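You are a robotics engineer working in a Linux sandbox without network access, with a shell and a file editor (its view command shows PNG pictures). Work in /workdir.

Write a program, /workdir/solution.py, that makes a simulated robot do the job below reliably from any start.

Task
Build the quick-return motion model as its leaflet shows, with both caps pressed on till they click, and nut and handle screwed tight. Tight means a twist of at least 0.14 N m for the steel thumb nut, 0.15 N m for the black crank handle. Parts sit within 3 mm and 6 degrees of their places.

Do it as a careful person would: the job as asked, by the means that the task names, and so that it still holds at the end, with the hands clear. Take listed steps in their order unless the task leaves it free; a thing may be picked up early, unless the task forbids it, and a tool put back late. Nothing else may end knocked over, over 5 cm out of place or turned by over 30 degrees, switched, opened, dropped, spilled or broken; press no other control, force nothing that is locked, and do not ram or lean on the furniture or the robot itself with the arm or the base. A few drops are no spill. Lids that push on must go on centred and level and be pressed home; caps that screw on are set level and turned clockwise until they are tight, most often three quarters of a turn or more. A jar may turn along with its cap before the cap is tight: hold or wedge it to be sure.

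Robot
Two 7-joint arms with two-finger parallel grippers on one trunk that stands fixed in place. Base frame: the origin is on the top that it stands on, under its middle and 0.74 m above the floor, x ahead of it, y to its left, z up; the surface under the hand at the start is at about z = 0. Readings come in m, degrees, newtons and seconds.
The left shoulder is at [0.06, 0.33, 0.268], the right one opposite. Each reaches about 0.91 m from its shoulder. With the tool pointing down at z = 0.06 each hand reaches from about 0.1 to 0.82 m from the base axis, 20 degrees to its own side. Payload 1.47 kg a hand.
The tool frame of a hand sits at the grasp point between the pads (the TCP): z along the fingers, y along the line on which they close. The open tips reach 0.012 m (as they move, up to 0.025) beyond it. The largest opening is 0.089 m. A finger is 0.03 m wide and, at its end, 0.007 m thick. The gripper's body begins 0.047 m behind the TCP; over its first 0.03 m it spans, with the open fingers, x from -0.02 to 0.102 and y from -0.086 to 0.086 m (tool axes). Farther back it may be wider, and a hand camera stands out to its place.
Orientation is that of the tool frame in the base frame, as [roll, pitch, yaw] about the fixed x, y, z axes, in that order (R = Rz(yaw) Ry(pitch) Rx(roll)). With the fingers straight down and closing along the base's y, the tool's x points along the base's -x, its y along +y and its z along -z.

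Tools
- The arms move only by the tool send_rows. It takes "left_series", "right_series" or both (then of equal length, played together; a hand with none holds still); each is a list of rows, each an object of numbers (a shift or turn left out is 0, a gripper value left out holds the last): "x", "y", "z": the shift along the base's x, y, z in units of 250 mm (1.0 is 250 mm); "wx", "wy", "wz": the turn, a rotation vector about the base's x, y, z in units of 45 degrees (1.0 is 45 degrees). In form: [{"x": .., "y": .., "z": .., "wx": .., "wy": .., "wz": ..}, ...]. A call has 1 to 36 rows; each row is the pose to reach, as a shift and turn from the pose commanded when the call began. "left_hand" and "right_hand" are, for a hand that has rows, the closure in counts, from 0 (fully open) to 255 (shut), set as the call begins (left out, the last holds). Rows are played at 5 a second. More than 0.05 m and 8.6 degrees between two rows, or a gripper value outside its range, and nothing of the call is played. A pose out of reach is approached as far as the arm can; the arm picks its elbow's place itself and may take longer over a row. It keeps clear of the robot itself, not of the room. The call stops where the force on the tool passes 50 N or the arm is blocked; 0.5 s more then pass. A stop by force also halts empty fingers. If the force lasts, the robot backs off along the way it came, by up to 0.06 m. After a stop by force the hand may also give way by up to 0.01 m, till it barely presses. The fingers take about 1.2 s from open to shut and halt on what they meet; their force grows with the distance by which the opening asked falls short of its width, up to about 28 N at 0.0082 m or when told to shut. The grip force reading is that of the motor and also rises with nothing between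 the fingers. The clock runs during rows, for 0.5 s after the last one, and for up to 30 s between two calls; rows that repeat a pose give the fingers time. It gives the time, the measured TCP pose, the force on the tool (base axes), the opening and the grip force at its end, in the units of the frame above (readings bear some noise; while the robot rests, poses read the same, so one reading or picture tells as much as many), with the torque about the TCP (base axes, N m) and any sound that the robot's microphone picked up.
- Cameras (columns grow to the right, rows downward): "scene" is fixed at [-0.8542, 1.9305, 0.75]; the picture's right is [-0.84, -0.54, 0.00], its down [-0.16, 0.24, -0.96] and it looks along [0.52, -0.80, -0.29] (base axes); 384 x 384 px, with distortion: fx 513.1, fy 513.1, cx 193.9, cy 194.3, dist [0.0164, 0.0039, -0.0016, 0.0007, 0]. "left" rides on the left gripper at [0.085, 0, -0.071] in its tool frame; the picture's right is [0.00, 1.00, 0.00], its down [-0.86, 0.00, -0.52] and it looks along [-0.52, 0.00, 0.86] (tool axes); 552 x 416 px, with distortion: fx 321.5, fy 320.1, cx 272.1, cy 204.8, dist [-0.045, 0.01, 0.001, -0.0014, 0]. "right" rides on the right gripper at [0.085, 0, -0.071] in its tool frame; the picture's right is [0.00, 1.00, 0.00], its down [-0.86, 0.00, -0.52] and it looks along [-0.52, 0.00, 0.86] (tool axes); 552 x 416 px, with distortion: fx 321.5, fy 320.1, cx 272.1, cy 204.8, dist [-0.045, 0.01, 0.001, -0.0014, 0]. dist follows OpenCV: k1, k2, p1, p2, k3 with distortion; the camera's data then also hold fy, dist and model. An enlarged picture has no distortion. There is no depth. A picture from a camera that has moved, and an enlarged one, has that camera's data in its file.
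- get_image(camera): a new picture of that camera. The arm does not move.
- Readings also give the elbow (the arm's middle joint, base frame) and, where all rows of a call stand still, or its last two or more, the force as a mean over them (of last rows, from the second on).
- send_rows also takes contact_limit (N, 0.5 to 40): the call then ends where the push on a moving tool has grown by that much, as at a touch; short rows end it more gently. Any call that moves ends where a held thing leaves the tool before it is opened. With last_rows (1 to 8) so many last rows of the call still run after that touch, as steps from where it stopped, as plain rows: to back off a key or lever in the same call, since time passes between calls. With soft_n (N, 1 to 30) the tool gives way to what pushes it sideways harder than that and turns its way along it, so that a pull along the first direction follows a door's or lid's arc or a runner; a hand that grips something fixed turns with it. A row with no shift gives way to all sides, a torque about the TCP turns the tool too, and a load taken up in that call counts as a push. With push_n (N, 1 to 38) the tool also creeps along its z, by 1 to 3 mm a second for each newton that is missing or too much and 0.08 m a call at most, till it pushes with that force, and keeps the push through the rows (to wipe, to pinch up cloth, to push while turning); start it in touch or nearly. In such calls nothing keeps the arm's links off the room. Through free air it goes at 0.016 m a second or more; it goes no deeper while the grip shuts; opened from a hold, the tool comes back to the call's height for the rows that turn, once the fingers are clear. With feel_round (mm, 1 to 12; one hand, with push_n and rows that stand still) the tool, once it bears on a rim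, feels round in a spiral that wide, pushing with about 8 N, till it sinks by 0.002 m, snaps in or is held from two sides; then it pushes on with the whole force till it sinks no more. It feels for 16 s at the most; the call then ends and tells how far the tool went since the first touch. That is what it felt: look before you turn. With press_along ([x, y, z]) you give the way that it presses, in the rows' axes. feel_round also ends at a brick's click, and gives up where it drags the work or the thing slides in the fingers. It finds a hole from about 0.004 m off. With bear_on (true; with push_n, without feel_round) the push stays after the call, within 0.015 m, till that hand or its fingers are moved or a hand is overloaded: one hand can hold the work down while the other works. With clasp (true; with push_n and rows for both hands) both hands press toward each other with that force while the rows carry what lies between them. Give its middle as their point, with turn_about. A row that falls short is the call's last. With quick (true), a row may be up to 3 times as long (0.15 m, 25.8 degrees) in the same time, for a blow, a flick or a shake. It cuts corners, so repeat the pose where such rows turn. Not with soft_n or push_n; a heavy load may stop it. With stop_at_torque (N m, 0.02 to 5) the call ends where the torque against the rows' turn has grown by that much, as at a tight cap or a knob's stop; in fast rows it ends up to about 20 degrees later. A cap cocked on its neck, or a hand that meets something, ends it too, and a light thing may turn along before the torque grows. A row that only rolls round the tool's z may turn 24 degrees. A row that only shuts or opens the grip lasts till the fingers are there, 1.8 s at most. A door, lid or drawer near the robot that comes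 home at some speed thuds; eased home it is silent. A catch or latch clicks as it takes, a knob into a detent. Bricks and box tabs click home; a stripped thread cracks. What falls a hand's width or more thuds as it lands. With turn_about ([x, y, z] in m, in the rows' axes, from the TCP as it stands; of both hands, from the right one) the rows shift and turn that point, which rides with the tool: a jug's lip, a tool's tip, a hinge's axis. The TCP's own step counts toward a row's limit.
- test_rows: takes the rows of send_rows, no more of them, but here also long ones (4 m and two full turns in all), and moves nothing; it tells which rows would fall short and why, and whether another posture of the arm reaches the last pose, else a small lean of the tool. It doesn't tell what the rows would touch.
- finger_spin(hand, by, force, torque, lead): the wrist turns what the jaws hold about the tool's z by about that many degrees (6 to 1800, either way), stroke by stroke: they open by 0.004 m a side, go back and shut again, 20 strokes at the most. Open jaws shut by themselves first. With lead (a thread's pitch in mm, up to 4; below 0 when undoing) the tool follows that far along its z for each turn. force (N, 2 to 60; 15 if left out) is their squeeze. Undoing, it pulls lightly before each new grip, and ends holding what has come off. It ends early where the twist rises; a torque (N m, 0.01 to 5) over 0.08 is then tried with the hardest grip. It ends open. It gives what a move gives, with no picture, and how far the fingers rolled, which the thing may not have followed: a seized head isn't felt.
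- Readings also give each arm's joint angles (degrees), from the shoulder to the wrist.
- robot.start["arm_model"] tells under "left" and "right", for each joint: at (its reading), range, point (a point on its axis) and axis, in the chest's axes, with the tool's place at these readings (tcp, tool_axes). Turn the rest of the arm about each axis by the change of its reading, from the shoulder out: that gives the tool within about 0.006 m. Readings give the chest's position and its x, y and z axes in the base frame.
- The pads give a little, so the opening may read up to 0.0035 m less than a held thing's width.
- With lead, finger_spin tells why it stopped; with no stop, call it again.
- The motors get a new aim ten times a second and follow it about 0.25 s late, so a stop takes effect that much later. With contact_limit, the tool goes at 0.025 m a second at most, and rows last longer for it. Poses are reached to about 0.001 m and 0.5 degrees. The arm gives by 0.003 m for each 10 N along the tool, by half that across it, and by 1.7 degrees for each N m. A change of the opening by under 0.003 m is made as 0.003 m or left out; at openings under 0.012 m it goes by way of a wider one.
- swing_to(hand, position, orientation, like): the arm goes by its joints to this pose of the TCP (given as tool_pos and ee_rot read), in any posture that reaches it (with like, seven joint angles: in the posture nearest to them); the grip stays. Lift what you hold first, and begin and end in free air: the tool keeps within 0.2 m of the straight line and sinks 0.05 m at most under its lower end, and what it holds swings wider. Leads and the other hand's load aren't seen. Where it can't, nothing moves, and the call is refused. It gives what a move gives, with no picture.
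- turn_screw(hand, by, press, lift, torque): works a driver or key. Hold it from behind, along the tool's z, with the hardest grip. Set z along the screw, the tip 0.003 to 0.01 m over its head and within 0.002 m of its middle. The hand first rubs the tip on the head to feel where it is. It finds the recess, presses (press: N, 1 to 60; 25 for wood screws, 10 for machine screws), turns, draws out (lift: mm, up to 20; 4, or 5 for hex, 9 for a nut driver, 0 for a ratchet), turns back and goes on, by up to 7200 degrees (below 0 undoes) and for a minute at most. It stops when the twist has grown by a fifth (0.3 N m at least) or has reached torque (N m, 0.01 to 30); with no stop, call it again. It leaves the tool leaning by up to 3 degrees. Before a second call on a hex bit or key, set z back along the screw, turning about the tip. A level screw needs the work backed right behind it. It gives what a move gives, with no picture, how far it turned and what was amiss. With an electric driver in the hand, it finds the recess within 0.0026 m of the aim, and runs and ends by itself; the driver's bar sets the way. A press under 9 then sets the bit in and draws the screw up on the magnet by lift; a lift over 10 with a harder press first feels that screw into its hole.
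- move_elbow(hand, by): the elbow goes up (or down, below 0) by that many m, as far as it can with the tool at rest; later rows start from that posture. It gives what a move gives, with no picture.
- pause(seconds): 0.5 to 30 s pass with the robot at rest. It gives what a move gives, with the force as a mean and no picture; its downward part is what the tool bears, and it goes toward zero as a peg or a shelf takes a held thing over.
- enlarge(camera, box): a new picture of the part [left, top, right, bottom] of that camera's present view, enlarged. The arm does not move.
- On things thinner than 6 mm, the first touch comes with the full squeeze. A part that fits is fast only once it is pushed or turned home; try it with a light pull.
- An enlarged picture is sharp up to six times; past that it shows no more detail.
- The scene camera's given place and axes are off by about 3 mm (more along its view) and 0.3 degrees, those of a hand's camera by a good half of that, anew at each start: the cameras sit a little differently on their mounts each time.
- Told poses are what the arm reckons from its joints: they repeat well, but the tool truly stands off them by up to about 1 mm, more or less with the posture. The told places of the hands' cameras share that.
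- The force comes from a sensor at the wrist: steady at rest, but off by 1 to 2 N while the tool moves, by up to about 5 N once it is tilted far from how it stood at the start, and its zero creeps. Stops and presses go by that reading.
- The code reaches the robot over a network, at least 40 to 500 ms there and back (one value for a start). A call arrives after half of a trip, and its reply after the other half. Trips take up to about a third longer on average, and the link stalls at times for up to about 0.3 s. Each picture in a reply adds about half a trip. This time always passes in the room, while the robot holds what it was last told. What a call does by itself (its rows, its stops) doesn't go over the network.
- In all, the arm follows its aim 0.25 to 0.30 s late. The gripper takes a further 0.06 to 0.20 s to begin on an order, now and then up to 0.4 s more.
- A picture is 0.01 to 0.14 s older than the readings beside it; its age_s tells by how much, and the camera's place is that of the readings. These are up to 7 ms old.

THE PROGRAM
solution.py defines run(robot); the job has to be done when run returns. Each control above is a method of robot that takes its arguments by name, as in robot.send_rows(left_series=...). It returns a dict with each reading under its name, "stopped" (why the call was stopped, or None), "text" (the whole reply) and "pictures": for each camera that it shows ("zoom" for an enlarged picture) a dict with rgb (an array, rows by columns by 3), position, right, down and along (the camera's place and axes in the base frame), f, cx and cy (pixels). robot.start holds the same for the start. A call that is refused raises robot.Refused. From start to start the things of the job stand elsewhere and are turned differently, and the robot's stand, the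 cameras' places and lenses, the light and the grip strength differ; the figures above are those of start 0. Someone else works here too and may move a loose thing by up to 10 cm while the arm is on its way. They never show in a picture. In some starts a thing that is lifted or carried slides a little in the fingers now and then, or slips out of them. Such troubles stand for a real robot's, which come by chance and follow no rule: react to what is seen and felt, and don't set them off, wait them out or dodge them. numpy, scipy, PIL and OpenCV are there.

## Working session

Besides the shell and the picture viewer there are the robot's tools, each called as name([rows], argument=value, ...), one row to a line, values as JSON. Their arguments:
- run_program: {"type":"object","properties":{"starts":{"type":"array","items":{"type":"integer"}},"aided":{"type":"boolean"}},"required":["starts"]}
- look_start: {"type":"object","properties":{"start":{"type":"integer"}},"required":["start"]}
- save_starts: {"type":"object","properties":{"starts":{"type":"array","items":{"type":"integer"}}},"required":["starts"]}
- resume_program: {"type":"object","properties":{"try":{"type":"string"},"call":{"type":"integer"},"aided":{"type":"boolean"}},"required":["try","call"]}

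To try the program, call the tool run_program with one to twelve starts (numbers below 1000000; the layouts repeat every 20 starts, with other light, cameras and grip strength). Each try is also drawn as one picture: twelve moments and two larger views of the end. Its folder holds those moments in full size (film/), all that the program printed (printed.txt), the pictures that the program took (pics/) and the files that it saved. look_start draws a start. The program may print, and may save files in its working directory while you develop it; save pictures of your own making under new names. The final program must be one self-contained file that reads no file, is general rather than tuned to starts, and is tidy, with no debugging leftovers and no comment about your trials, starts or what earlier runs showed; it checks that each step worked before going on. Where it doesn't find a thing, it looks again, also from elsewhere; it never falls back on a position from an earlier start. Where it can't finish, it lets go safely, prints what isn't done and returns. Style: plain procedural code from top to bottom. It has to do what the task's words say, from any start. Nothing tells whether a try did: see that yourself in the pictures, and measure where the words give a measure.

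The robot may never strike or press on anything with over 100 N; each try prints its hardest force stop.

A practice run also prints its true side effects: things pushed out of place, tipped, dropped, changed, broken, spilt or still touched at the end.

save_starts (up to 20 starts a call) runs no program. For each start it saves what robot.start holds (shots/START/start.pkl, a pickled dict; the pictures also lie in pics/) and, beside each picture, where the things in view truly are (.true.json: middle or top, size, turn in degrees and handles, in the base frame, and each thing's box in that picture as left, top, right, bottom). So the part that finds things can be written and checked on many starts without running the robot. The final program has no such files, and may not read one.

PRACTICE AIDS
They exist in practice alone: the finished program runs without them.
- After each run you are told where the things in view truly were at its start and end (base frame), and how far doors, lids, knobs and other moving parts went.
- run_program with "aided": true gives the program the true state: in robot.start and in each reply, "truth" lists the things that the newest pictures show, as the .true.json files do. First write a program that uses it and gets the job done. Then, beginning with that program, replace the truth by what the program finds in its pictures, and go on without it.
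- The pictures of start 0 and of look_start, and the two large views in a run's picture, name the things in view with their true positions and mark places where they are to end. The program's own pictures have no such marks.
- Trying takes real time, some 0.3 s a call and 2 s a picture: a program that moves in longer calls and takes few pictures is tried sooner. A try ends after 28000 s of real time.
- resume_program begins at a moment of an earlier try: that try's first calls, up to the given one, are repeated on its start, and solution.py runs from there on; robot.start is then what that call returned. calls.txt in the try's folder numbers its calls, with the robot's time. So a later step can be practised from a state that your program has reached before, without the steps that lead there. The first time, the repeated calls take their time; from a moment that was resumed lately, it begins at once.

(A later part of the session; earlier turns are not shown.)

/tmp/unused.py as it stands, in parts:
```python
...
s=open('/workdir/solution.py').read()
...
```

View /workdir/runs/070_start183/film.png

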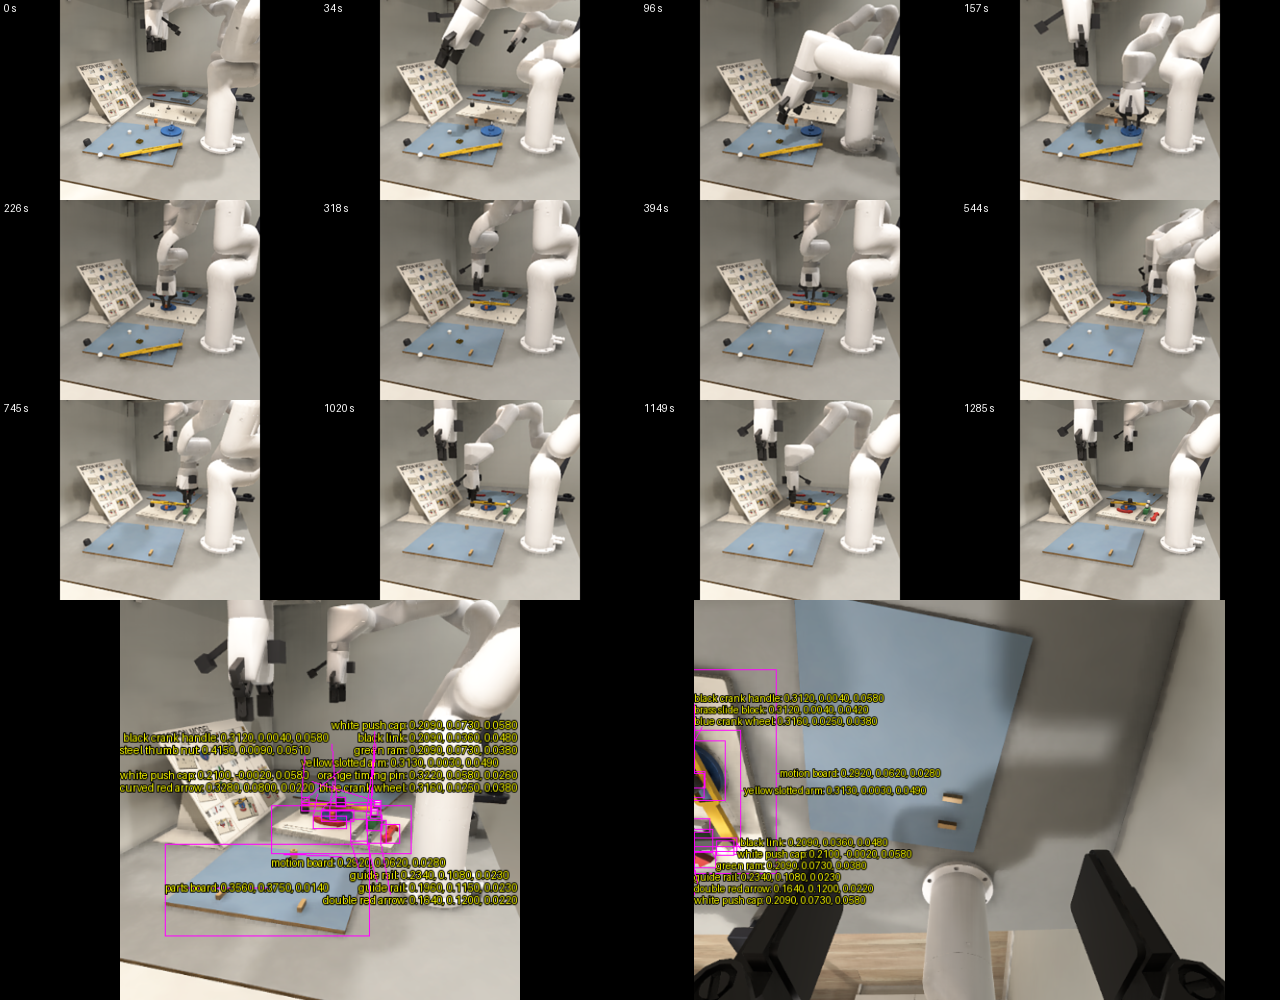

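```bash
cd /workdir && for d in runs/070_*; do echo $d $(stat -c %y $d/pics/000_left.png | cut -c12-19) $(stat -c %y $d/film.png | cut -c12-19) $(stat -c %y $d/solution.py | cut -c12-19); done; stat -c %y bak/solution_final_a.py; cat > dev/chk.py <<'E'
# measures pasted end positions in the board's frame
import sys,re,numpy as np
for line in sys.stdin:
    if not line.strip(): continue
    tag,line=line.split(':',1)
    rows=[(n.strip(),np.array(eval(p))*1000,float(a)) for n,p,a in re.findall(r'([a-z ]+) middle (\[.*?\]), turned (-?[\d.]+)',line)]
    b=[r for r in rows if r[0]=='motion board'][0]; c,s=np.cos(np.radians(b[2])),np.sin(np.radians(b[2]))
    print(tag,' '.join('%s(%.0f,%.0f,%.0f;%.0f)'%(n.split()[-1],c*(p[0]-b[1][0])+s*(p[1]-b[1][1]),-s*(p[0]-b[1][0])+c*(p[1]-b[1][1]),p[2],(a-b[2]+90)%180-90) for n,p,a in rows if 'board' not in n and 'leaflet' not in n))
E
python3 dev/chk.py <<'E'
170: motion board middle [0.246, -0.114, 0.028], turned 1.0 degrees; blue crank wheel middle [0.216, -0.083, 0.038], turned 1.0 degrees; orange timing pin middle [0.216, -0.116, 0.026], turned 37.0 degrees; yellow slotted arm middle [0.215, -0.061, 0.049], turned 14.0 degrees; brass slide block middle [0.216, -0.061, 0.042], turned -166.0 degrees; guide rail middle [0.311, -0.149, 0.023], turned -179.0 degrees; guide rail middle [0.351, -0.148, 0.023], turned 1.0 degrees; green ram middle [0.331, -0.11, 0.038], turned 1.0 degrees; black link middle [0.323, -0.073, 0.048], turned 103.0 degrees; curved red arrow middle [0.214, -0.14, 0.022], turned 1.0 degrees; double red arrow middle [0.383, -0.147, 0.022], turned 1.0 degrees; white push cap middle [0.331, -0.11, 0.058], turned -22.0 degrees; white push cap middle [0.315, -0.037, 0.058], turned 70.0 degrees; steel thumb nut middle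 [0.116, -0.085, 0.051], turned -95.0 degrees; black crank handle middle [0.216, -0.061, 0.058], turned -89.0 degrees
176: motion board middle [0.285, -0.088, 0.028], turned -85.0 degrees; blue crank wheel middle [0.314, -0.056, 0.038], turned -86.0 degrees; orange timing pin middle [0.281, -0.058, 0.026], turned 109.0 degrees; yellow slotted arm middle [0.336, -0.053, 0.049], turned -73.0 degrees; brass slide block middle [0.336, -0.054, 0.042], turned -72.0 degrees; guide rail middle [0.255, -0.156, 0.023], turned -85.0 degrees; guide rail middle [0.258, -0.195, 0.023], turned -85.0 degrees; green ram middle [0.296, -0.172, 0.038], turned 95.0 degrees; black link middle [0.331, -0.162, 0.048], turned 17.0 degrees; curved red arrow middle [0.257, -0.058, 0.022], turned -85.0 degrees; double red arrow middle [0.261, -0.227, 0.022], turned -85.0 degrees; white push cap middle [0.296, -0.172, 0.058], turned -73.0 degrees; white push cap middle [0.367, -0.151, 0.058], turned 66.0 degrees; steel thumb nut middle [0.305, 0.044, 0.051], turned -21.0 degrees; black crank handle middle [0.336, -0.054, 0.058], turned -19.0 degrees
183: motion board middle [0.292, 0.062, 0.028], turned 170.0 degrees; blue crank wheel middle [0.316, 0.025, 0.038], turned 171.0 degrees; orange timing pin middle [0.322, 0.058, 0.026], turned -64.0 degrees; yellow slotted arm middle [0.313, 0.003, 0.049], turned -177.0 degrees; brass slide block middle [0.312, 0.004, 0.042], turned 4.0 degrees; guide rail middle [0.234, 0.108, 0.023], turned -9.0 degrees; guide rail middle [0.196, 0.115, 0.023], turned -9.0 degrees; green ram middle [0.209, 0.073, 0.038], turned 171.0 degrees; black link middle [0.209, 0.036, 0.048], turned -89.0 degrees; curved red arrow middle [0.328, 0.08, 0.022], turned 170.0 degrees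; double red arrow middle [0.164, 0.12, 0.022], turned -10.0 degrees; white push cap middle [0.21, -0.002, 0.058], turned 36.0 degrees; white push cap middle [0.209, 0.073, 0.058], turned -162.0 degrees; steel thumb nut middle [0.415, 0.009, 0.051], turned 115.0 degrees; black crank handle middle [0.312, 0.004, 0.058], turned 46.0 degrees
E
cp -r src bak/src15; cp solution.py bak/solution_final_b.py; python3 /tmp/unused.py
```

```text
runs/070_start170 00:00:00 00:00:00 06:06:57
runs/070_start172 00:00:00 00:00:00 06:07:08
runs/070_start173 00:00:00 00:00:00 06:07:07
runs/070_start175 00:00:00 00:00:00 06:06:58
runs/070_start176 00:00:00 00:00:00 06:06:58
runs/070_start177 00:00:00 00:00:00 06:07:08
runs/070_start178 00:00:00 00:00:00 06:06:56
runs/070_start183 00:00:00 00:00:00 06:07:08
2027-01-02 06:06:36.316328207 +0000
170 wheel(-29,32,38;0) pin(-30,-1,26;36) arm(-30,54,49;13) block(-29,54,42;13) rail(64,-36,23;0) rail(104,-36,23;0) ram(85,3,38;0) link(78,40,48;-78) arrow(-32,-25,22;0) arrow(136,-35,22;0) cap(85,3,58;-23) cap(70,76,58;69) nut(-129,31,51;84) handle(-29,54,58;-90)
176 wheel(-29,32,38;-1) pin(-30,-1,26;14) arm(-30,54,49;12) block(-29,54,42;13) rail(65,-36,23;0) rail(104,-36,23;0) ram(85,4,38;0) link(78,39,48;-78) arrow(-32,-25,22;0) arrow(136,-36,22;0) cap(85,4,58;12) cap(70,76,58;-29) nut(-130,31,51;64) handle(-29,54,58;66)
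183 wheel(-30,32,38;1) pin(-30,-1,26;-54) arm(-31,54,49;13) block(-30,54,42;14) rail(65,-35,23;1) rail(104,-36,23;1) ram(84,4,38;1) link(77,40,48;-79) arrow(-32,-24,22;0) arrow(136,-35,22;0) cap(70,77,58;46) cap(84,4,58;28) nut(-130,31,51;-55) handle(-30,54,58;56)
[]
undefined []
```

run_program(starts=[192,184,186,187,189,182])

```text
start 192: the program ran to its end; ended at 1306 s after 627 calls; force stops 0; side effects: none; picture: runs/071_start192/film.png
truly, at the start (base frame, m): motion board middle [0.321, 0.157, 0.028], turned -90.0 degrees; blue crank wheel middle [0.187, 0.447, 0.027], turned -133.0 degrees; orange timing pin middle [0.257, 0.535, 0.026], turned 159.0 degrees; yellow slotted arm middle [0.219, 0.587, 0.025], turned 176.0 degrees; brass slide block middle [0.482, 0.467, 0.013], turned 153.0 degrees; guide rail middle [0.192, -0.172, 0.015], turned -2.0 degrees; guide rail middle [0.338, -0.325, 0.013], turned -114.0 degrees; green ram middle [0.393, -0.237, 0.03], turned -50.0 degrees; black link middle [0.263, -0.265, 0.021], turned 3.0 degrees; curved red arrow middle [0.287, -0.178, 0.014], turned -54.0 degrees; double red arrow middle [0.238, -0.073, 0.014], turned 94.0 degrees; white push cap middle [0.467, 0.58, 0.015], turned -134.0 degrees; white push cap middle [0.443, 0.436, 0.015], turned -25.0 degrees; steel thumb nut middle [0.403, 0.568, 0.015], turned 125.0 degrees; black crank handle middle [0.372, 0.475, 0.019], turned 164.0 degrees; parts board middle [0.344, -0.183, 0.009], turned -87.0 degrees
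truly, at the end (base frame, m): motion board middle [0.321, 0.158, 0.028], turned -90.0 degrees; blue crank wheel middle [0.353, 0.188, 0.038], turned -90.0 degrees; orange timing pin middle [0.32, 0.188, 0.026], turned 102.0 degrees; yellow slotted arm middle [0.375, 0.188, 0.049], turned -77.0 degrees; guide rail middle [0.286, 0.054, 0.023], turned 90.0 degrees; guide rail middle [0.286, 0.093, 0.023], turned -90.0 degrees; green ram middle [0.325, 0.074, 0.038], turned -90.0 degrees; black link middle [0.361, 0.081, 0.048], turned 11.0 degrees; curved red arrow middle [0.297, 0.19, 0.022], turned -89.0 degrees; double red arrow middle [0.286, 0.022, 0.022], turned 91.0 degrees; white push cap middle [0.398, 0.088, 0.058], turned 156.0 degrees; white push cap middle [0.325, 0.074, 0.058], turned -83.0 degrees; steel thumb nut middle [0.352, 0.288, 0.051], turned 42.0 degrees; black crank handle middle [0.375, 0.188, 0.058], turned 95.0 degrees; motion model leaflet middle [0.629, 0.204, 0.133], turned -90.0 degrees; parts board middle [0.344, -0.183, 0.009], turned -87.0 degrees
The model is built: both caps clicked, and the nut and the handle are tight.

start 184: the program ran to its end; ended at 1049 s after 594 calls; force stops 0; side effects: none; picture: runs/071_start184/film.png
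truly, at the start (base frame, m): motion board middle [0.323, -0.036, 0.028], turned -88.0 degrees; blue crank wheel middle [0.19, 0.212, 0.026], turned -122.0 degrees; orange timing pin middle [0.414, 0.269, 0.026], turned -156.0 degrees; yellow slotted arm middle [0.317, 0.374, 0.026], turned 36.0 degrees; brass slide block middle [0.458, 0.178, 0.013], turned -11.0 degrees; guide rail middle [0.488, -0.456, 0.015], turned -6.0 degrees; guide rail middle [0.266, -0.401, 0.015], turned -91.0 degrees; green ram middle [0.297, -0.238, 0.03], turned -21.0 degrees; black link middle [0.253, -0.434, 0.021], turned -2.0 degrees; curved red arrow middle [0.379, -0.351, 0.014], turned 100.0 degrees; double red arrow middle [0.305, -0.496, 0.012], turned -108.0 degrees; white push cap middle [0.495, 0.168, 0.015], turned -124.0 degrees; white push cap middle [0.286, 0.167, 0.015], turned 116.0 degrees; steel thumb nut middle [0.347, 0.228, 0.015], turned 163.0 degrees; black crank handle middle [0.467, 0.352, 0.019], turned -49.0 degrees; parts board middle [0.341, -0.36, 0.009], turned -92.0 degrees
truly, at the end (base frame, m): motion board middle [0.323, -0.036, 0.028], turned -88.0 degrees; blue crank wheel middle [0.355, -0.006, 0.038], turned -90.0 degrees; orange timing pin middle [0.322, -0.006, 0.026], turned -158.0 degrees; yellow slotted arm middle [0.376, -0.005, 0.049], turned -76.0 degrees; brass slide block middle [0.377, -0.005, 0.042], turned -77.0 degrees; guide rail middle [0.289, -0.101, 0.023], turned 92.0 degrees; guide rail middle [0.291, -0.141, 0.023], turned -88.0 degrees; green ram middle [0.329, -0.121, 0.038], turned -88.0 degrees; black link middle [0.365, -0.113, 0.048], turned 13.0 degrees; curved red arrow middle [0.298, -0.004, 0.022], turned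 -88.0 degrees; double red arrow middle [0.292, -0.173, 0.022], turned -88.0 degrees; white push cap middle [0.329, -0.121, 0.058], turned -123.0 degrees; white push cap middle [0.401, -0.104, 0.058], turned 87.0 degrees; steel thumb nut middle [0.351, 0.095, 0.051], turned -24.0 degrees; black crank handle middle [0.377, -0.005, 0.058], turned -104.0 degrees; parts board middle [0.341, -0.36, 0.009], turned -92.0 degrees
The model is built: both caps clicked, and the nut and the handle are tight.

start 186: the program ran to its end; ended at 1083 s after 591 calls; force stops 0; side effects: none; picture: runs/071_start186/film.png
truly, at the start (base frame, m): motion board middle [0.326, -0.194, 0.028], turned -94.0 degrees; blue crank wheel middle [0.185, 0.075, 0.026], turned -57.0 degrees; orange timing pin middle [0.525, 0.114, 0.018], turned 64.0 degrees; yellow slotted arm middle [0.491, 0.215, 0.023], turned -16.0 degrees; brass slide block middle [0.296, 0.137, 0.013], turned 161.0 degrees; guide rail middle [0.291, -0.449, 0.015], turned -94.0 degrees; guide rail middle [0.351, -0.482, 0.015], turned 87.0 degrees; black link middle [0.266, -0.626, 0.021], turned -4.0 degrees; curved red arrow middle [0.47, -0.541, 0.014], turned 92.0 degrees; double red arrow middle [0.187, -0.627, 0.013], turned 176.0 degrees; white push cap middle [0.237, 0.165, 0.015], turned 71.0 degrees; steel thumb nut middle [0.394, 0.082, 0.015], turned -173.0 degrees; black crank handle middle [0.352, 0.002, 0.019], turned 14.0 degrees; parts board middle [0.356, -0.554, 0.009], turned -94.0 degrees; motion model leaflet middle [0.626, -0.19, 0.133], turned -90.0 degrees; parts board middle [0.356, 0.125, 0.014], turned -90.0 degrees
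truly, at the end (base frame, m): motion board middle [0.326, -0.194, 0.028], turned -94.0 degrees; blue crank wheel middle [0.359, -0.166, 0.038], turned -95.0 degrees; orange timing pin middle [0.327, -0.164, 0.026], turned 72.0 degrees; yellow slotted arm middle [0.382, -0.168, 0.049], turned -81.0 degrees; brass slide block middle [0.382, -0.168, 0.042], turned 98.0 degrees; guide rail middle [0.286, -0.256, 0.023], turned -94.0 degrees; guide rail middle [0.283, -0.295, 0.023], turned 86.0 degrees; green ram middle [0.324, -0.278, 0.038], turned -94.0 degrees; black link middle [0.361, -0.273, 0.048], turned 7.0 degrees; curved red arrow middle [0.303, -0.16, 0.022], turned -94.0 degrees; double red arrow middle [0.281, -0.327, 0.022], turned -94.0 degrees; white push cap middle [0.324, -0.278, 0.058], turned 8.0 degrees; white push cap middle [0.398, -0.269, 0.058], turned 180.0 degrees; steel thumb nut middle [0.366, -0.066, 0.051], turned 158.0 degrees; black crank handle middle [0.381, -0.168, 0.058], turned -37.0 degrees; motion model leaflet middle [0.626, -0.19, 0.133], turned -90.0 degrees
The model is built: both caps clicked, and the nut and the handle are tight.

start 187: the program ran to its end; ended at 1335 s after 731 calls; force stops 0; side effects: none; picture: runs/071_start187/film.png
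truly, at the start (base frame, m): motion board middle [0.322, -0.041, 0.028], turned -173.0 degrees; blue crank wheel middle [0.187, 0.228, 0.027], turned 158.0 degrees; orange timing pin middle [0.454, 0.215, 0.026], turned -177.0 degrees; yellow slotted arm middle [0.24, 0.428, 0.02], turned -1.0 degrees; brass slide block middle [0.403, 0.172, 0.013], turned -77.0 degrees; guide rail middle [0.355, -0.493, 0.013], turned 111.0 degrees; guide rail middle [0.284, -0.303, 0.015], turned -90.0 degrees; green ram middle [0.185, -0.361, 0.027], turned 89.0 degrees; black link middle [0.271, -0.433, 0.021], turned 0.0 degrees; curved red arrow middle [0.413, -0.355, 0.014], turned -128.0 degrees; double red arrow middle [0.519, -0.454, 0.013], turned -12.0 degrees; white push cap middle [0.461, 0.395, 0.015], turned 174.0 degrees; white push cap middle [0.303, 0.27, 0.015], turned -31.0 degrees; steel thumb nut middle [0.399, 0.333, 0.015], turned -64.0 degrees; black crank handle middle [0.474, 0.346, 0.019], turned -71.0 degrees; motion model leaflet middle [0.622, 0.019, 0.133], turned -93.0 degrees
truly, at the end (base frame, m): motion board middle [0.322, -0.041, 0.028], turned -173.0 degrees; blue crank wheel middle [0.355, -0.069, 0.038], turned -173.0 degrees; orange timing pin middle [0.352, -0.036, 0.026], turned 131.0 degrees; yellow slotted arm middle [0.359, -0.091, 0.049], turned -160.0 degrees; brass slide block middle [0.358, -0.091, 0.042], turned -69.0 degrees; guide rail middle [0.215, -0.018, 0.023], turned -173.0 degrees; guide rail middle [0.254, -0.014, 0.023], turned 7.0 degrees; green ram middle [0.239, -0.055, 0.038], turned -173.0 degrees; black link middle [0.251, -0.09, 0.048], turned 108.0 degrees; curved red arrow middle [0.351, -0.012,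 0.022], turned -173.0 degrees; double red arrow middle [0.182, -0.022, 0.022], turned -173.0 degrees; white push cap middle [0.239, -0.055, 0.058], turned 92.0 degrees; white push cap middle [0.262, -0.125, 0.058], turned -53.0 degrees; steel thumb nut middle [0.455, -0.056, 0.051], turned -115.0 degrees; black crank handle middle [0.358, -0.091, 0.058], turned -136.0 degrees; parts board middle [0.356, -0.355, 0.009], turned -90.0 degrees
The model is built: both caps clicked, and the nut and the handle are tight.

start 189: the program ran to its end; ended at 2040 s after 1018 calls; force stops 0; side effects: none; picture: runs/071_start189/film.png
truly, at the start (base frame, m): motion board middle [0.311, -0.19, 0.028], turned -90.0 degrees; blue crank wheel middle [0.191, 0.096, 0.027], turned 121.0 degrees; orange timing pin middle [0.404, 0.033, 0.026], turned 38.0 degrees; yellow slotted arm middle [0.38, 0.188, 0.02], turned -71.0 degrees; brass slide block middle [0.406, -0.004, 0.013], turned -75.0 degrees; guide rail middle [0.387, -0.641, 0.014], turned 162.0 degrees; guide rail middle [0.356, -0.401, 0.015], turned 63.0 degrees; green ram middle [0.298, -0.629, 0.03], turned 136.0 degrees; black link middle [0.271, -0.583, 0.021], turned 0.0 degrees; curved red arrow middle [0.408, -0.508, 0.014], turned 39.0 degrees; double red arrow middle [0.497, -0.588, 0.014], turned 13.0 degrees; white push cap middle [0.497, 0.054, 0.015], turned -131.0 degrees; white push cap middle [0.475, 0.206, 0.015], turned 60.0 degrees; steel thumb nut middle [0.383, 0.069, 0.015], turned 15.0 degrees; black crank handle middle [0.515, 0.151, 0.019], turned 178.0 degrees; motion model leaflet middle [0.628, -0.202, 0.133], turned -90.0 degrees
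truly, at the end (base frame, m): motion board middle [0.311, -0.19, 0.028], turned -90.0 degrees; blue crank wheel middle [0.343, -0.16, 0.038], turned -91.0 degrees; orange timing pin middle [0.31, -0.16, 0.026], turned 11.0 degrees; yellow slotted arm middle [0.364, -0.16, 0.049], turned -78.0 degrees; brass slide block middle [0.365, -0.161, 0.042], turned -168.0 degrees; guide rail middle [0.275, -0.294, 0.023], turned -90.0 degrees; guide rail middle [0.275, -0.254, 0.023], turned 90.0 degrees; green ram middle [0.314, -0.275, 0.038], turned -90.0 degrees; black link middle [0.35, -0.267, 0.048], turned 12.0 degrees; curved red arrow middle [0.359, 0.128, 0.022], turned -124.0 degrees; double red arrow middle [0.275, -0.326, 0.022], turned 90.0 degrees; white push cap middle [0.386, -0.26, 0.058], turned -161.0 degrees; white push cap middle [0.314, -0.275, 0.058], turned 14.0 degrees; steel thumb nut middle [0.342, -0.06, 0.051], turned -2.0 degrees; black crank handle middle [0.365, -0.161, 0.058], turned 125.0 degrees; motion model leaflet middle [0.628, -0.202, 0.133], turned -90.0 degrees
Not fitted: curved arrow

start 182: the program ran to its end; ended at 1178 s after 663 calls; force stops 0; side effects: none; picture: runs/071_start182/film.png
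truly, at the start (base frame, m): motion board middle [0.263, -0.013, 0.028], turned -178.0 degrees; blue crank wheel middle [0.264, 0.263, 0.027], turned -90.0 degrees; orange timing pin middle [0.296, 0.418, 0.026], turned 128.0 degrees; yellow slotted arm middle [0.363, 0.408, 0.02], turned 86.0 degrees; brass slide block middle [0.273, 0.182, 0.005], turned -178.0 degrees; guide rail middle [0.256, -0.27, 0.015], turned -97.0 degrees; guide rail middle [0.397, -0.187, 0.015], turned 61.0 degrees; green ram middle [0.373, -0.398, 0.03], turned 44.0 degrees; black link middle [0.256, -0.383, 0.021], turned 5.0 degrees; curved red arrow middle [0.417, -0.28, 0.014], turned 33.0 degrees; double red arrow middle [0.475, -0.396, 0.014], turned -150.0 degrees; white push cap middle [0.332, 0.469, 0.008], turned 2.0 degrees; white push cap middle [0.478, 0.198, 0.015], turned -150.0 degrees; steel thumb nut middle [0.226, 0.356, 0.015], turned -150.0 degrees; black crank handle middle [0.476, 0.406, 0.019], turned -73.0 degrees; parts board middle [0.356, 0.325, 0.014], turned -90.0 degrees
truly, at the end (base frame, m): motion board middle [0.263, -0.013, 0.028], turned -178.0 degrees; blue crank wheel middle [0.294, -0.044, 0.038], turned -178.0 degrees; orange timing pin middle [0.293, -0.011, 0.026], turned 14.0 degrees; yellow slotted arm middle [0.296, -0.066, 0.049], turned -165.0 degrees; brass slide block middle [0.295, -0.067, 0.042], turned -163.0 degrees; guide rail middle [0.158, 0.018, 0.023], turned -178.0 degrees; guide rail middle [0.197, 0.02, 0.023], turned -177.0 degrees; green ram middle [0.18, -0.02, 0.038], turned -178.0 degrees; black link middle [0.188, -0.056, 0.048], turned 103.0 degrees; curved red arrow middle [0.295, 0.013, 0.022], turned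 -178.0 degrees; double red arrow middle [0.126, 0.017, 0.022], turned 2.0 degrees; white push cap middle [0.18, -0.02, 0.058], turned -97.0 degrees; white push cap middle [0.196, -0.093, 0.058], turned -133.0 degrees; steel thumb nut middle [0.395, -0.04, 0.051], turned 158.0 degrees; black crank handle middle [0.295, -0.066, 0.058], turned -155.0 degrees; parts board middle [0.356, 0.325, 0.014], turned -90.0 degrees
The model is built: both caps clicked, and the nut and the handle are tight.
```

```bash
cd /workdir; python3 - <<'E'
import itertools
rows=[l.split() for l in open('/workdir/runs/071_start189/calls.txt')]
out=[]
for k,g in itertools.groupby(rows[520:],key=lambda r:r[3]):
    g=list(g); out.append('%s:%s%s'%(g[0][0],{'swing_to':'sw','enlarge':'E','send_rows':'R','finger_spin':'SPIN'}.get(k,k),len(g) if len(g)>1 else ''))
print(' '.join(out))
E
head -3 runs/071_start189/calls.txt; ls runs/071_start189/film; cat src/65_handle.py
```

```text
521:sw 522:E 523:sw 524:R 525:SPIN3 528:R3 531:sw 532:E 533:sw 534:E 535:sw 536:E2 538:sw 539:E2 541:sw 542:E2 544:R 545:sw 546:R5 551:E2 553:sw 554:E 555:sw 556:E 557:sw 558:E2 560:sw 561:R4 565:sw 566:E2 568:sw 569:E2 571:sw 572:E 573:sw 574:E 575:sw 576:E 577:R 578:sw 579:R6 585:sw 586:E 587:sw 588:E 589:sw 590:E 591:sw 592:E 593:sw 594:E 595:R 596:sw 597:R5 602:E 603:sw3 606:R6 612:sw3 615:E2 617:sw 618:E2 620:sw 621:R7 628:sw 629:E2 631:sw 632:E2 634:sw 635:R7 642:sw 643:E2 645:sw 646:E2 648:sw 649:R7 656:sw 657:E2 659:sw 660:E2 662:sw 663:R7 670:sw 671:E2 673:sw 674:E2 676:sw 677:E2 679:sw 680:E2 682:sw 683:R7 690:sw 691:E2 693:sw 694:E2 696:sw 697:R7 704:sw 705:E2 707:sw 708:E2 710:sw 711:E6 717:sw 718:E2 720:sw 721:E2 723:sw 724:R7 731:sw 732:E2 734:sw 735:E2 737:sw 738:R7 745:sw 746:E2 748:sw 749:E2 751:sw 752:E2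 754:sw 755:E2 757:sw 758:R7 765:sw 766:E2 768:sw 769:E2 771:sw 772:R7 779:sw 780:E2 782:sw 783:E2 785:sw 786:R7 793:sw 794:E2 796:sw 797:E2 799:sw 800:R7 807:sw 808:E2 810:sw 811:E2 813:sw 814:R7 821:sw 822:E2 824:sw 825:E2 827:sw 828:R7 835:sw 836:E2 838:sw 839:E2 841:sw 842:R7 849:sw 850:E2 852:sw 853:E2 855:sw 856:E6 862:sw 863:E2 865:sw 866:E2 868:sw 869:E 870:R 871:sw 872:R5 877:E 878:sw 879:R6 885:sw 886:E 887:sw 888:E 889:sw2 891:R7 898:sw3 901:E 902:sw 903:E 904:sw2 906:R7 913:sw3 916:E 917:sw 918:E 919:sw 920:R7 927:sw 928:E 929:sw 930:E 931:sw 932:E 933:sw 934:E 935:sw2 937:R7 944:sw3 947:E 948:sw 949:E2 951:sw 952:E 953:R 954:sw 955:R5 960:E 961:sw 962:R6 968:sw 969:E 970:sw 971:E 972:sw2 974:R7 981:sw2 983:E 984:sw 985:E 986:sw2 988:R7 995:sw2 997:E 998:sw 999:E 1000:sw 1001:E 1002:R 1003:sw 1004:R5 1009:E 1010:sw 1011:R6 1017:sw2
1 3.7 s swing_to
2 3.8 s enlarge
3 3.9 s enlarge
00_0s.png
01_78s.png
02_112s.png
03_184s.png
04_288s.png
05_404s.png
06_616s.png
07_938s.png
08_1185s.png
09_1477s.png
10_1730s.png
11_2040s.png
# ---------------------------------------------------------------- picking up and putting down

def adjust(cell, hand, goal):
    """A small, exact move by the joints."""
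    joints = posture(hand, goal, hand.joints, slack=1)
    return joints is not None and follow(cell, hand, [(goal, joints)])


def advance(cell, hand, goal, way, slow, force):
    """Goes along the way till level with the goal, the last slow mm gently, or till the force is met.

    It tells how much is left.
    """
    def left():
        return (goal[:3, 3] - hand.tool[:3, 3]) @ way

    if left() < slow + 3 \
            or not move(cell, hand, shifted(hand.tool, (left() - slow) * way), 4, contact_limit=force)["stopped"]:
        move(cell, hand, shifted(hand.tool, left() * way), 1, contact_limit=force)
    return left()


def press(cell, hand, force, rows, **options):
    """Pushes straight down with the force for so many rows."""
    return move(cell, hand, hand.tool, rest=rows - 1, push_n=force, press_along=[0, 0, -1], **options)


def bear_down(cell, hand, force):
    """Pushes down with the finger tips and keeps the push, giving way sideways so as to drag nothing along."""
    press(cell, hand, force, 7, soft_n=1.5, bear_on=True)


def let_go(cell, hand, width):
    release(hand)
    set_fingers(cell, hand, width)


def withdraw(cell, hand, distance=HOVER):
    move(cell, hand, hand.tool @ pose((0, 0, -distance)), 12)


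def lift_off(cell, hand):
    """Raises the empty hand clear of what it has touched, and opens it."""
    if hand.bearing:
        adjust(cell, hand, shifted(hand.tool, 1.5 * Z))  # a move by the joints takes the push off without dragging
    hand.bearing = False
    move(cell, hand, shifted(hand.tool, 25 * Z), 5)
    move(cell, hand, hand.tool @ BACK, 15, width=OPEN, rest=2)


def clear_after_slip(cell, thing):
    """Frees the hands after the part has slipped out; it counts as lying where it was last held."""
    if not over_model(standing(cell), middle_of(thing)[None])[0] or middle_of(thing)[2] > 80:
        thing.pose = shifted(thing.pose, -Z * height_over_floor(standing(cell), thing.kind, thing.pose))
    for hand in cell.hands:
        if hand.tool[2, 3] < 110:
            lift_off(cell, hand)
        elif hand.width < OPEN - 5:
            set_fingers(cell, hand, OPEN)


def measure_load(cell, hand):
    """Measures from a picture how the part sits between the fingers.

    One picture tells little about distance, so a part that isn't where it was gripped is taken to have slid down.
    """
    model, width = hand.load.kind.model, round(hand.width)
    points = place(hand.in_hand, hand.load.kind.cloud[::10])
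    view = photograph(cell, hand, place(hand.tool, points[np.abs(points[:, 0]) < 80]), 8, 4.5)
    view.camera, view.covers = hand.mount, [(finger_model(width), FINGER_FRAME)]
    for box in hand_boxes(width)[2:8]:
        blank_out(view, box_corners(box), 1)
    down = unit(-hand.tool[2, :3] * (1, 0, 1))

    def fit_from(guess, reaches, shifts, turns):
        prior = belief(hand.gripped, shifts, turns, np.c_[np.cross(Y, down), Y, down])
        frame = refine(model, guess, [view], reaches, prior=prior)
        return support(model, frame, [view]).edges, frame

    merit, best = fit_from(hand.in_hand, (1.2, 0.6, 0.35, 0.25), (0.6, 0.2, 1.2), (0.7, 1.5, 0.7))
    pads = Z * (finger_tip(width) - 5)
    for drop, pitch in itertools.product((0, 2.5, 5, 9), (-12, 0, 12) if merit < 0.45 else (0,)):
        guess = shifted(turned_about(hand.gripped, pads, turn(Y, pitch)), drop * down)
        other, frame = fit_from(guess, (2.5, 1.2, 0.6, 0.35, 0.25), (0.5 + model.radius / 30, 0.3, 5), (1.5, 8, 1.5))
        if other > merit + 0.05:
            merit, best = other - 0.04, frame
    hand.in_hand = best


def grip(cell, thing, plan):
    """Closes the fingers on the part as planned; tells whether they hold it."""
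    hand, model, others = plan.hand, thing.kind.model, screens(cell, thing)
    if not travel(cell, hand, thing.pose @ plan.frame @ BACK, thing.pose @ plan.frame, plan.opening):
        return False
    points = place(thing.pose, thing.kind.cloud[::10])
    view = look(cell, hand, points[np.linalg.norm(points - hand.tool[:3, 3], axis=1) < 110], 10, 4)
    frame = refine(model, thing.pose, [view], (2.5, 1.2, 0.6, 0.3), others, belief(thing.pose, (2, 2, 0.4), (1, 1, 2)))
    if support(model, frame, [view], others).edges < 0.25:
        return False
    thing.pose, goal = frame, frame @ plan.frame
    set_fingers(cell, hand, plan.opening)
    left = advance(cell, hand, goal, goal[:3, 2], 6, 5) if adjust(cell, hand, goal @ BACK) else HOVER
    if left < 3:
        if abs(hand.force[2]) > 2.5:
            withdraw(cell, hand, 1)
        missed = place(inverse(hand.tool), goal[:3, 3]) * (1, 0, 1)
        set_fingers(cell, hand, 0)
        if -5 < hand.width - plan.width < 2:
            hand.load, hand.grip_width, hand.squeezed = thing, plan.width, hand.width
            hand.in_hand = hand.gripped = pose(missed) @ inverse(plan.frame)
            return True
        set_fingers(cell, hand, plan.opening)
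    withdraw(cell, hand)
    set_fingers(cell, hand, OPEN)
    return False


def lift(cell, hand):
    move(cell, hand, shifted(hand.tool, 25 * Z), 3)
    move(cell, hand, shifted(hand.tool, 55 * Z), 12)
    measure_load(cell, hand)


def hand_over(cell, giver, seat):
    """Passes a part that is held by its top and bottom faces to the other hand; tells whether that hand got it."""
    thing = giver.load
    way = offering(giver, thing.kind, giver.in_hand, giver.grip_width, reach_checker(cell))
    if way is None or not travel(cell, giver, way.tool):
        return False
    release(giver)
    giver.bearing = True
    plan = plan_pick(cell, thing, seat)
    taken = plan is not None and grip(cell, thing, plan)
    giver.bearing = False
    if not taken:
        giver.load = thing
        return False
    set_fingers(cell, giver, giver.grip_width + 30)
    withdraw(cell, giver, 70)
    set_fingers(cell, giver, OPEN)
    lift(cell, plan.hand)
    return True


def contacts_for(points, on_edge):
    """Where the shut finger tips can start to move these points along x: rows of (cost, place, run-up).

    They push at the side after a run-up, or, with none, drag at the top.
    """
    top, rows = points[points[:, 2] > points[:, 2].max() - 1].mean(0), []
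    for aside in (0, -9, 9):
        met = points[np.abs(points[:, 1] - aside) < 17]
        levels = np.linspace(met[:, 2].min() + 2.5, met[:, 2].max() - 3.5, 3)[2 * on_edge:]
        rows += [(abs(aside) / 3 + 2 * rise, (met[:, 0].min() - 16, aside, level), 9)
                 for rise, level in enumerate(levels)]
        rows += [] if on_edge else [(abs(aside) / 3 + 14, top + (ahead, aside, 0.5), 0) for ahead in (0, 7)]
    return rows


def tips_at(point, axes):
    """The pose of the tool with these axes that puts the lowest edge or face of its shut finger tips at the point."""
    return pose(point - axes @ (finger_tip(0) * Z - (15.5, 7, 0) * np.sign(axes[2].round(3))), axes)


def strokes_for(cell, thing, others):
    """Strokes that take a part to where it has more room, or topple one on edge; the most promising first.

    Close to one of the robot's feet the tool may lean away from it.
    """
    centre, points = middle_of(thing) * (1, 1, 0), place(thing.pose, thing.kind.cloud[::3])
    clutter, floor = clutter_map(cell, others), floor_under(others, points).min()
    out, strokes = from_feet(cell, centre), []
    on_edge = bool(abs(thing.pose[2, 2]) < 0.5 and np.ptp(points[:, 2]) > 1.4 * np.ptp(thing.kind.cloud[:, 2]))
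    leaning = [turn(np.cross(Z, out), lean) @ pointing_down(heading(out) + yaw)
               for lean in (30, 45) for yaw in (0, 90, -90) if np.linalg.norm(out) < 170]
    for angle, length in itertools.product(range(0, 360, 15), (26, 48)):
        way, upright = turn(Z, angle) @ X, [pointing_down(angle + 90), pointing_down(angle - 90)]
        now, *rooms = [clutter.query((points + run * way)[:, :2])[0].min() for run in np.linspace(0, length, 5)]
        if floor_under(others, points + length * way).max() > floor or \
                not (on_edge or (rooms[-1] > 4 and min(rooms) > min(now, 3) - 1)):
            continue
        merit = (min(rooms[-1], 25) - 10 * (min(rooms) < now - 1) + min(np.linalg.norm(out + length * way), 170)
                 + 90 * on_edge * abs(way @ thing.pose[:3, 2]) - length / 5
                 - sum(20 for spot in cell.shoved if np.linalg.norm(centre + length * way - spot) < 15))
        for cost, at, run_up in contacts_for((points - centre) @ turn(Z, angle), on_edge):
            for hand, axes in itertools.product(cell.hands, upright + leaning * (run_up == 0)):
                first = tips_at(centre + turn(Z, angle) @ at, axes)
                awkward = 5 * wrist_cost(hand, first) + 8 * (np.linalg.norm((centre - hand.points[0])[:2]) < 170)
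                strokes.append(Record(cost=cost + awkward - merit, hand=hand, first=first, way=way, run_up=run_up,
                                      last=shifted(first, (length + run_up) * way)))
    return sorted(strokes, key=lambda stroke: stroke.cost)


def shove(cell, thing):
    """Shifts a part that no grasp suits with the shut fingers; tells whether there was a way to."""
    others, can_reach = [other for other in standing(cell) if other is not thing], reach_checker(cell)
    around = surroundings(others, middle_of(thing))
    for stroke in strokes_for(cell, thing, others):
        hand, first, last = stroke.hand, stroke.first, stroke.last
        if all(hand_gap(around, between(first, last, share), 0, 1) > 1.5 for share in (0, 0.33, 0.67, 1)) \
                and can_reach(hand, first, 0) and can_reach(hand, last, 0) \
                and travel(cell, hand, first @ BACK, first, 1):
            cell.shoved.append(middle_of(thing) * (1, 1, 0))
            set_fingers(cell, hand, 0)
            if advance(cell, hand, first, first[:3, 2], 6, 5) < 2:
                if stroke.run_up:
                    move(cell, hand, last, 1, contact_limit=6)
                else:
                    press(cell, hand, 4, 8)
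                    move(cell, hand, shifted(hand.tool, (last - first)[:3, 3]), 1, push_n=4, press_along=[0, 0, -1])
                gone = (hand.tool - first)[:3, 3] @ stroke.way - stroke.run_up
                thing.pose = shifted(thing.pose, max(gone, 0) * stroke.way)
                move(cell, hand, shifted(hand.tool, -stroke.run_up / 3 * stroke.way + Z), 3)
            lift_off(cell, hand)
            return True
    return False


def put_down(cell, hand):
    """Puts the held part down on a free spot, turned toward upright as far as the hand can; tells whether it could."""
    thing, width, can_reach = hand.load, hand.grip_width, reach_checker(cell)
    spot = free_spot(cell, thing)
    around = surroundings(standing(cell), spot)
    cell.spots.append(spot)
    for tilt in (90, 90, 180) if thing.kind is PIN else (0, 0, 0, 90, 180):
        for alike in thing.kind.alike[::len(thing.kind.alike) // 2] if thing.kind.flips else [np.eye(4)]:
            way = laying(hand, thing.kind, hand.in_hand @ alike, width, tilt, spot, around, can_reach)
            if way is not None and travel(cell, hand, shifted(way.tool, HOVER * Z), way.tool):
                advance(cell, hand, way.tool, -Z, 8, 4)
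                let_go(cell, hand, width + 12)
                move(cell, hand, shifted(hand.tool, 8 * Z), 3)
                withdraw(cell, hand)
                set_fingers(cell, hand, OPEN)
                return True
    return False
```

View /workdir/runs/071_start189/film.png

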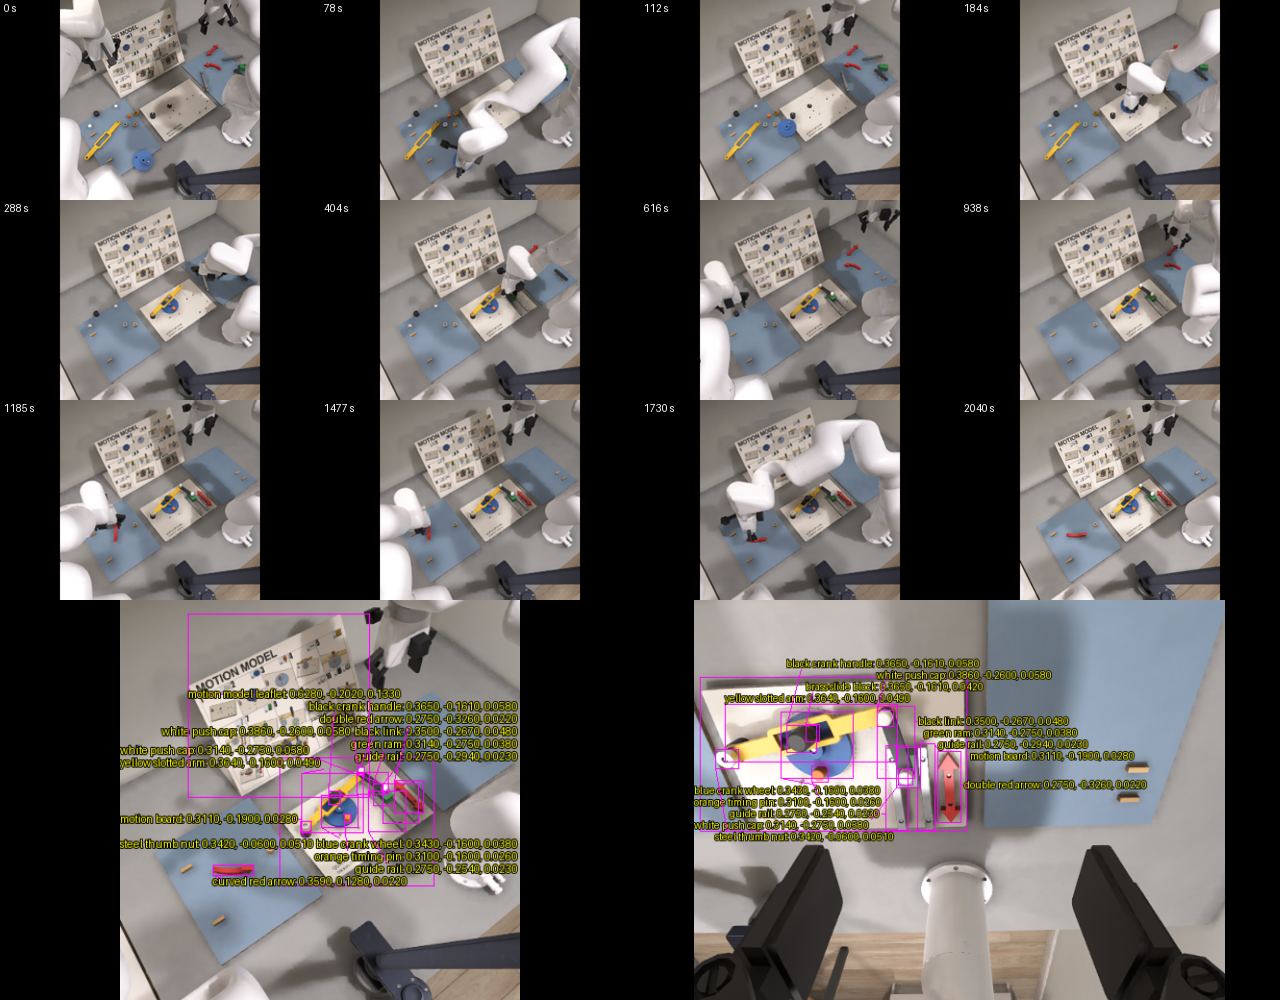

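```bash
cd /workdir && cat > dev/mont.py <<'E'
import sys,glob,cv2,numpy as np
run,a,b=sys.argv[1],int(sys.argv[2]),int(sys.argv[3]); step=int(sys.argv[4]) if len(sys.argv)>4 else 1
fs=sorted(glob.glob(f'/workdir/runs/{run}/pics/*_zoom.png'),key=lambda f:int(f.split('/')[-1].split('_')[0]))
calls=[int(l.split()[0]) for l in open(f'/workdir/runs/{run}/calls.txt') if l.split()[3]=='enlarge']
assert len(fs)==len(calls),(len(fs),len(calls))
ims=[]
for c,f in [(c,f) for c,f in zip(calls,fs) if a<=c<=b][::step]:
    im=cv2.resize(cv2.imread(f),(230,173),interpolation=cv2.INTER_AREA); cv2.putText(im,str(c),(3,16),0,0.55,(0,255,255),2); ims.append(im)
W=7
while len(ims)%W: ims.append(ims[0]*0)
cv2.imwrite('/workdir/v/a.png',np.vstack([np.hstack(ims[i:i+W]) for i in range(0,len(ims),W)])); print(len(ims))
E
python3 dev/mont.py 071_start189 566 722; sed -n 384,468p src/70_job.py
```

```text
56
def install(cell, hand, number):
    """Fits the held part, with the other hand's help where it is needed."""
    thing, helper = hand.load, other_hand(cell, hand)
    seat = seat_of(cell, thing.kind, number)
    seat = attach(cell, hand, number) if not seat.hold_down or steady_arm(cell, hand, seat) else None
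    fast = seat is not None and make_fast(cell, hand, seat)
    if helper.bearing:
        lift_off(cell, helper)
    if seat is not None:
        judge(cell, hand, thing, seat, fast)


def is_on_thread(thing, seat):
    return (thing.kind in SCREWED and thing.pose is not None
            and same_pose(thing.kind, thing.pose, nearest_place(seat, thing.pose), 10, 15))


def lies_on_model(cell, thing):
    return not (thing.placed or thing.kind.fixed) and over_model(standing(cell), middle_of(thing)[None])[0]


def uncover(cell, thing):
    """Takes the last fitted part off again to get at one that has dropped in among the others; tells whether it did."""
    done = [step for step in STEPS if step not in open_steps(cell)]
    if not lies_on_model(cell, thing) or not done or done[-1][0] not in (ARM, RAIL, RAM, LINK):
        return False
    seat = seat_of(cell, *done[-1])
    cover = min(placed(cell, done[-1][0]), key=lambda part: np.linalg.norm((part.pose - seat.pose)[:3, 3]))
    plan = plan_pick(cell, cover, seat)
    if plan is None or not grip(cell, cover, plan):
        return False
    cover.placed = False
    lift(cell, plan.hand)
    return True


def fetch(cell, thing, seat):
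    """Finds the part and picks it up, or frees it if it can't be picked up; tells whether anything could be done.

    A nut or handle on its thread is turned on if that was cut short, and else taken off again.
    """
    if not (is_on_thread(thing, seat) and sum(hand.fumbles for hand in cell.hands) < 3) and not locate(cell, thing):
        return False
    if thing.kind not in FASTENERS and sits_on(seat, thing, 2.2):
        thing.pose, thing.placed = nearest_place(seat, thing.pose), True
        return True
    plan = plan_pick(cell, thing, lenient(seat) if len(cell.spots) > 3 else seat)
    if not cell.cramped and (plan is None or plan.hand.fumbles) and \
            min(np.linalg.norm((middle_of(thing) - hand.points[0])[:2]) for hand in cell.hands) < 260:
        cell.cramped = True
        plan = plan_pick(cell, thing, seat)
    if plan is None:
        return any(remedy(cell, thing) for remedy in ((shove, uncover) if len(cell.shoved) < 4 else (uncover, shove)))
    hand = plan.hand
    if not grip(cell, thing, plan):
        hand.fumbles += 1
    elif is_on_thread(thing, seat) and cell.cut_short:
        judge(cell, hand, thing, seat, make_fast(cell, hand, seat))
    else:
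        if is_on_thread(thing, seat):
            undone = cell.robot.finger_spin(hand=hand.name, by=-1800, force=40, torque=2 * TIGHT, lead=-PITCH)
            take_readings(cell, undone)
        lift(cell, hand)
    return True


def next_move(cell, thing, number):
    """Does what the part's state calls for; tells whether anything could be done.

    Another part that lies loose on the model is taken away first.
    """
    hand, seat = holder_of(cell, thing), seat_of(cell, thing.kind, number)
    stray = next((other for other in standing(cell) if other is not thing and lies_on_model(cell, other)), None)
    busy = next((arm for arm in cell.hands if arm.load is not None and (arm is not hand or stray is not None)), None)
    if busy is not None:
        put_down(cell, busy)
    elif stray is not None:
        return fetch(cell, stray, altered(seat, lean=-np.inf))
    elif hand is None:
        return fetch(cell, thing, seat)
    elif seating_now(cell, hand, seat) is not None:
        install(cell, hand, number)
    elif abs(hand.in_hand[1, 2]) < 0.5 or not hand_over(cell, hand, seat):
        put_down(cell, hand)
    return True
```

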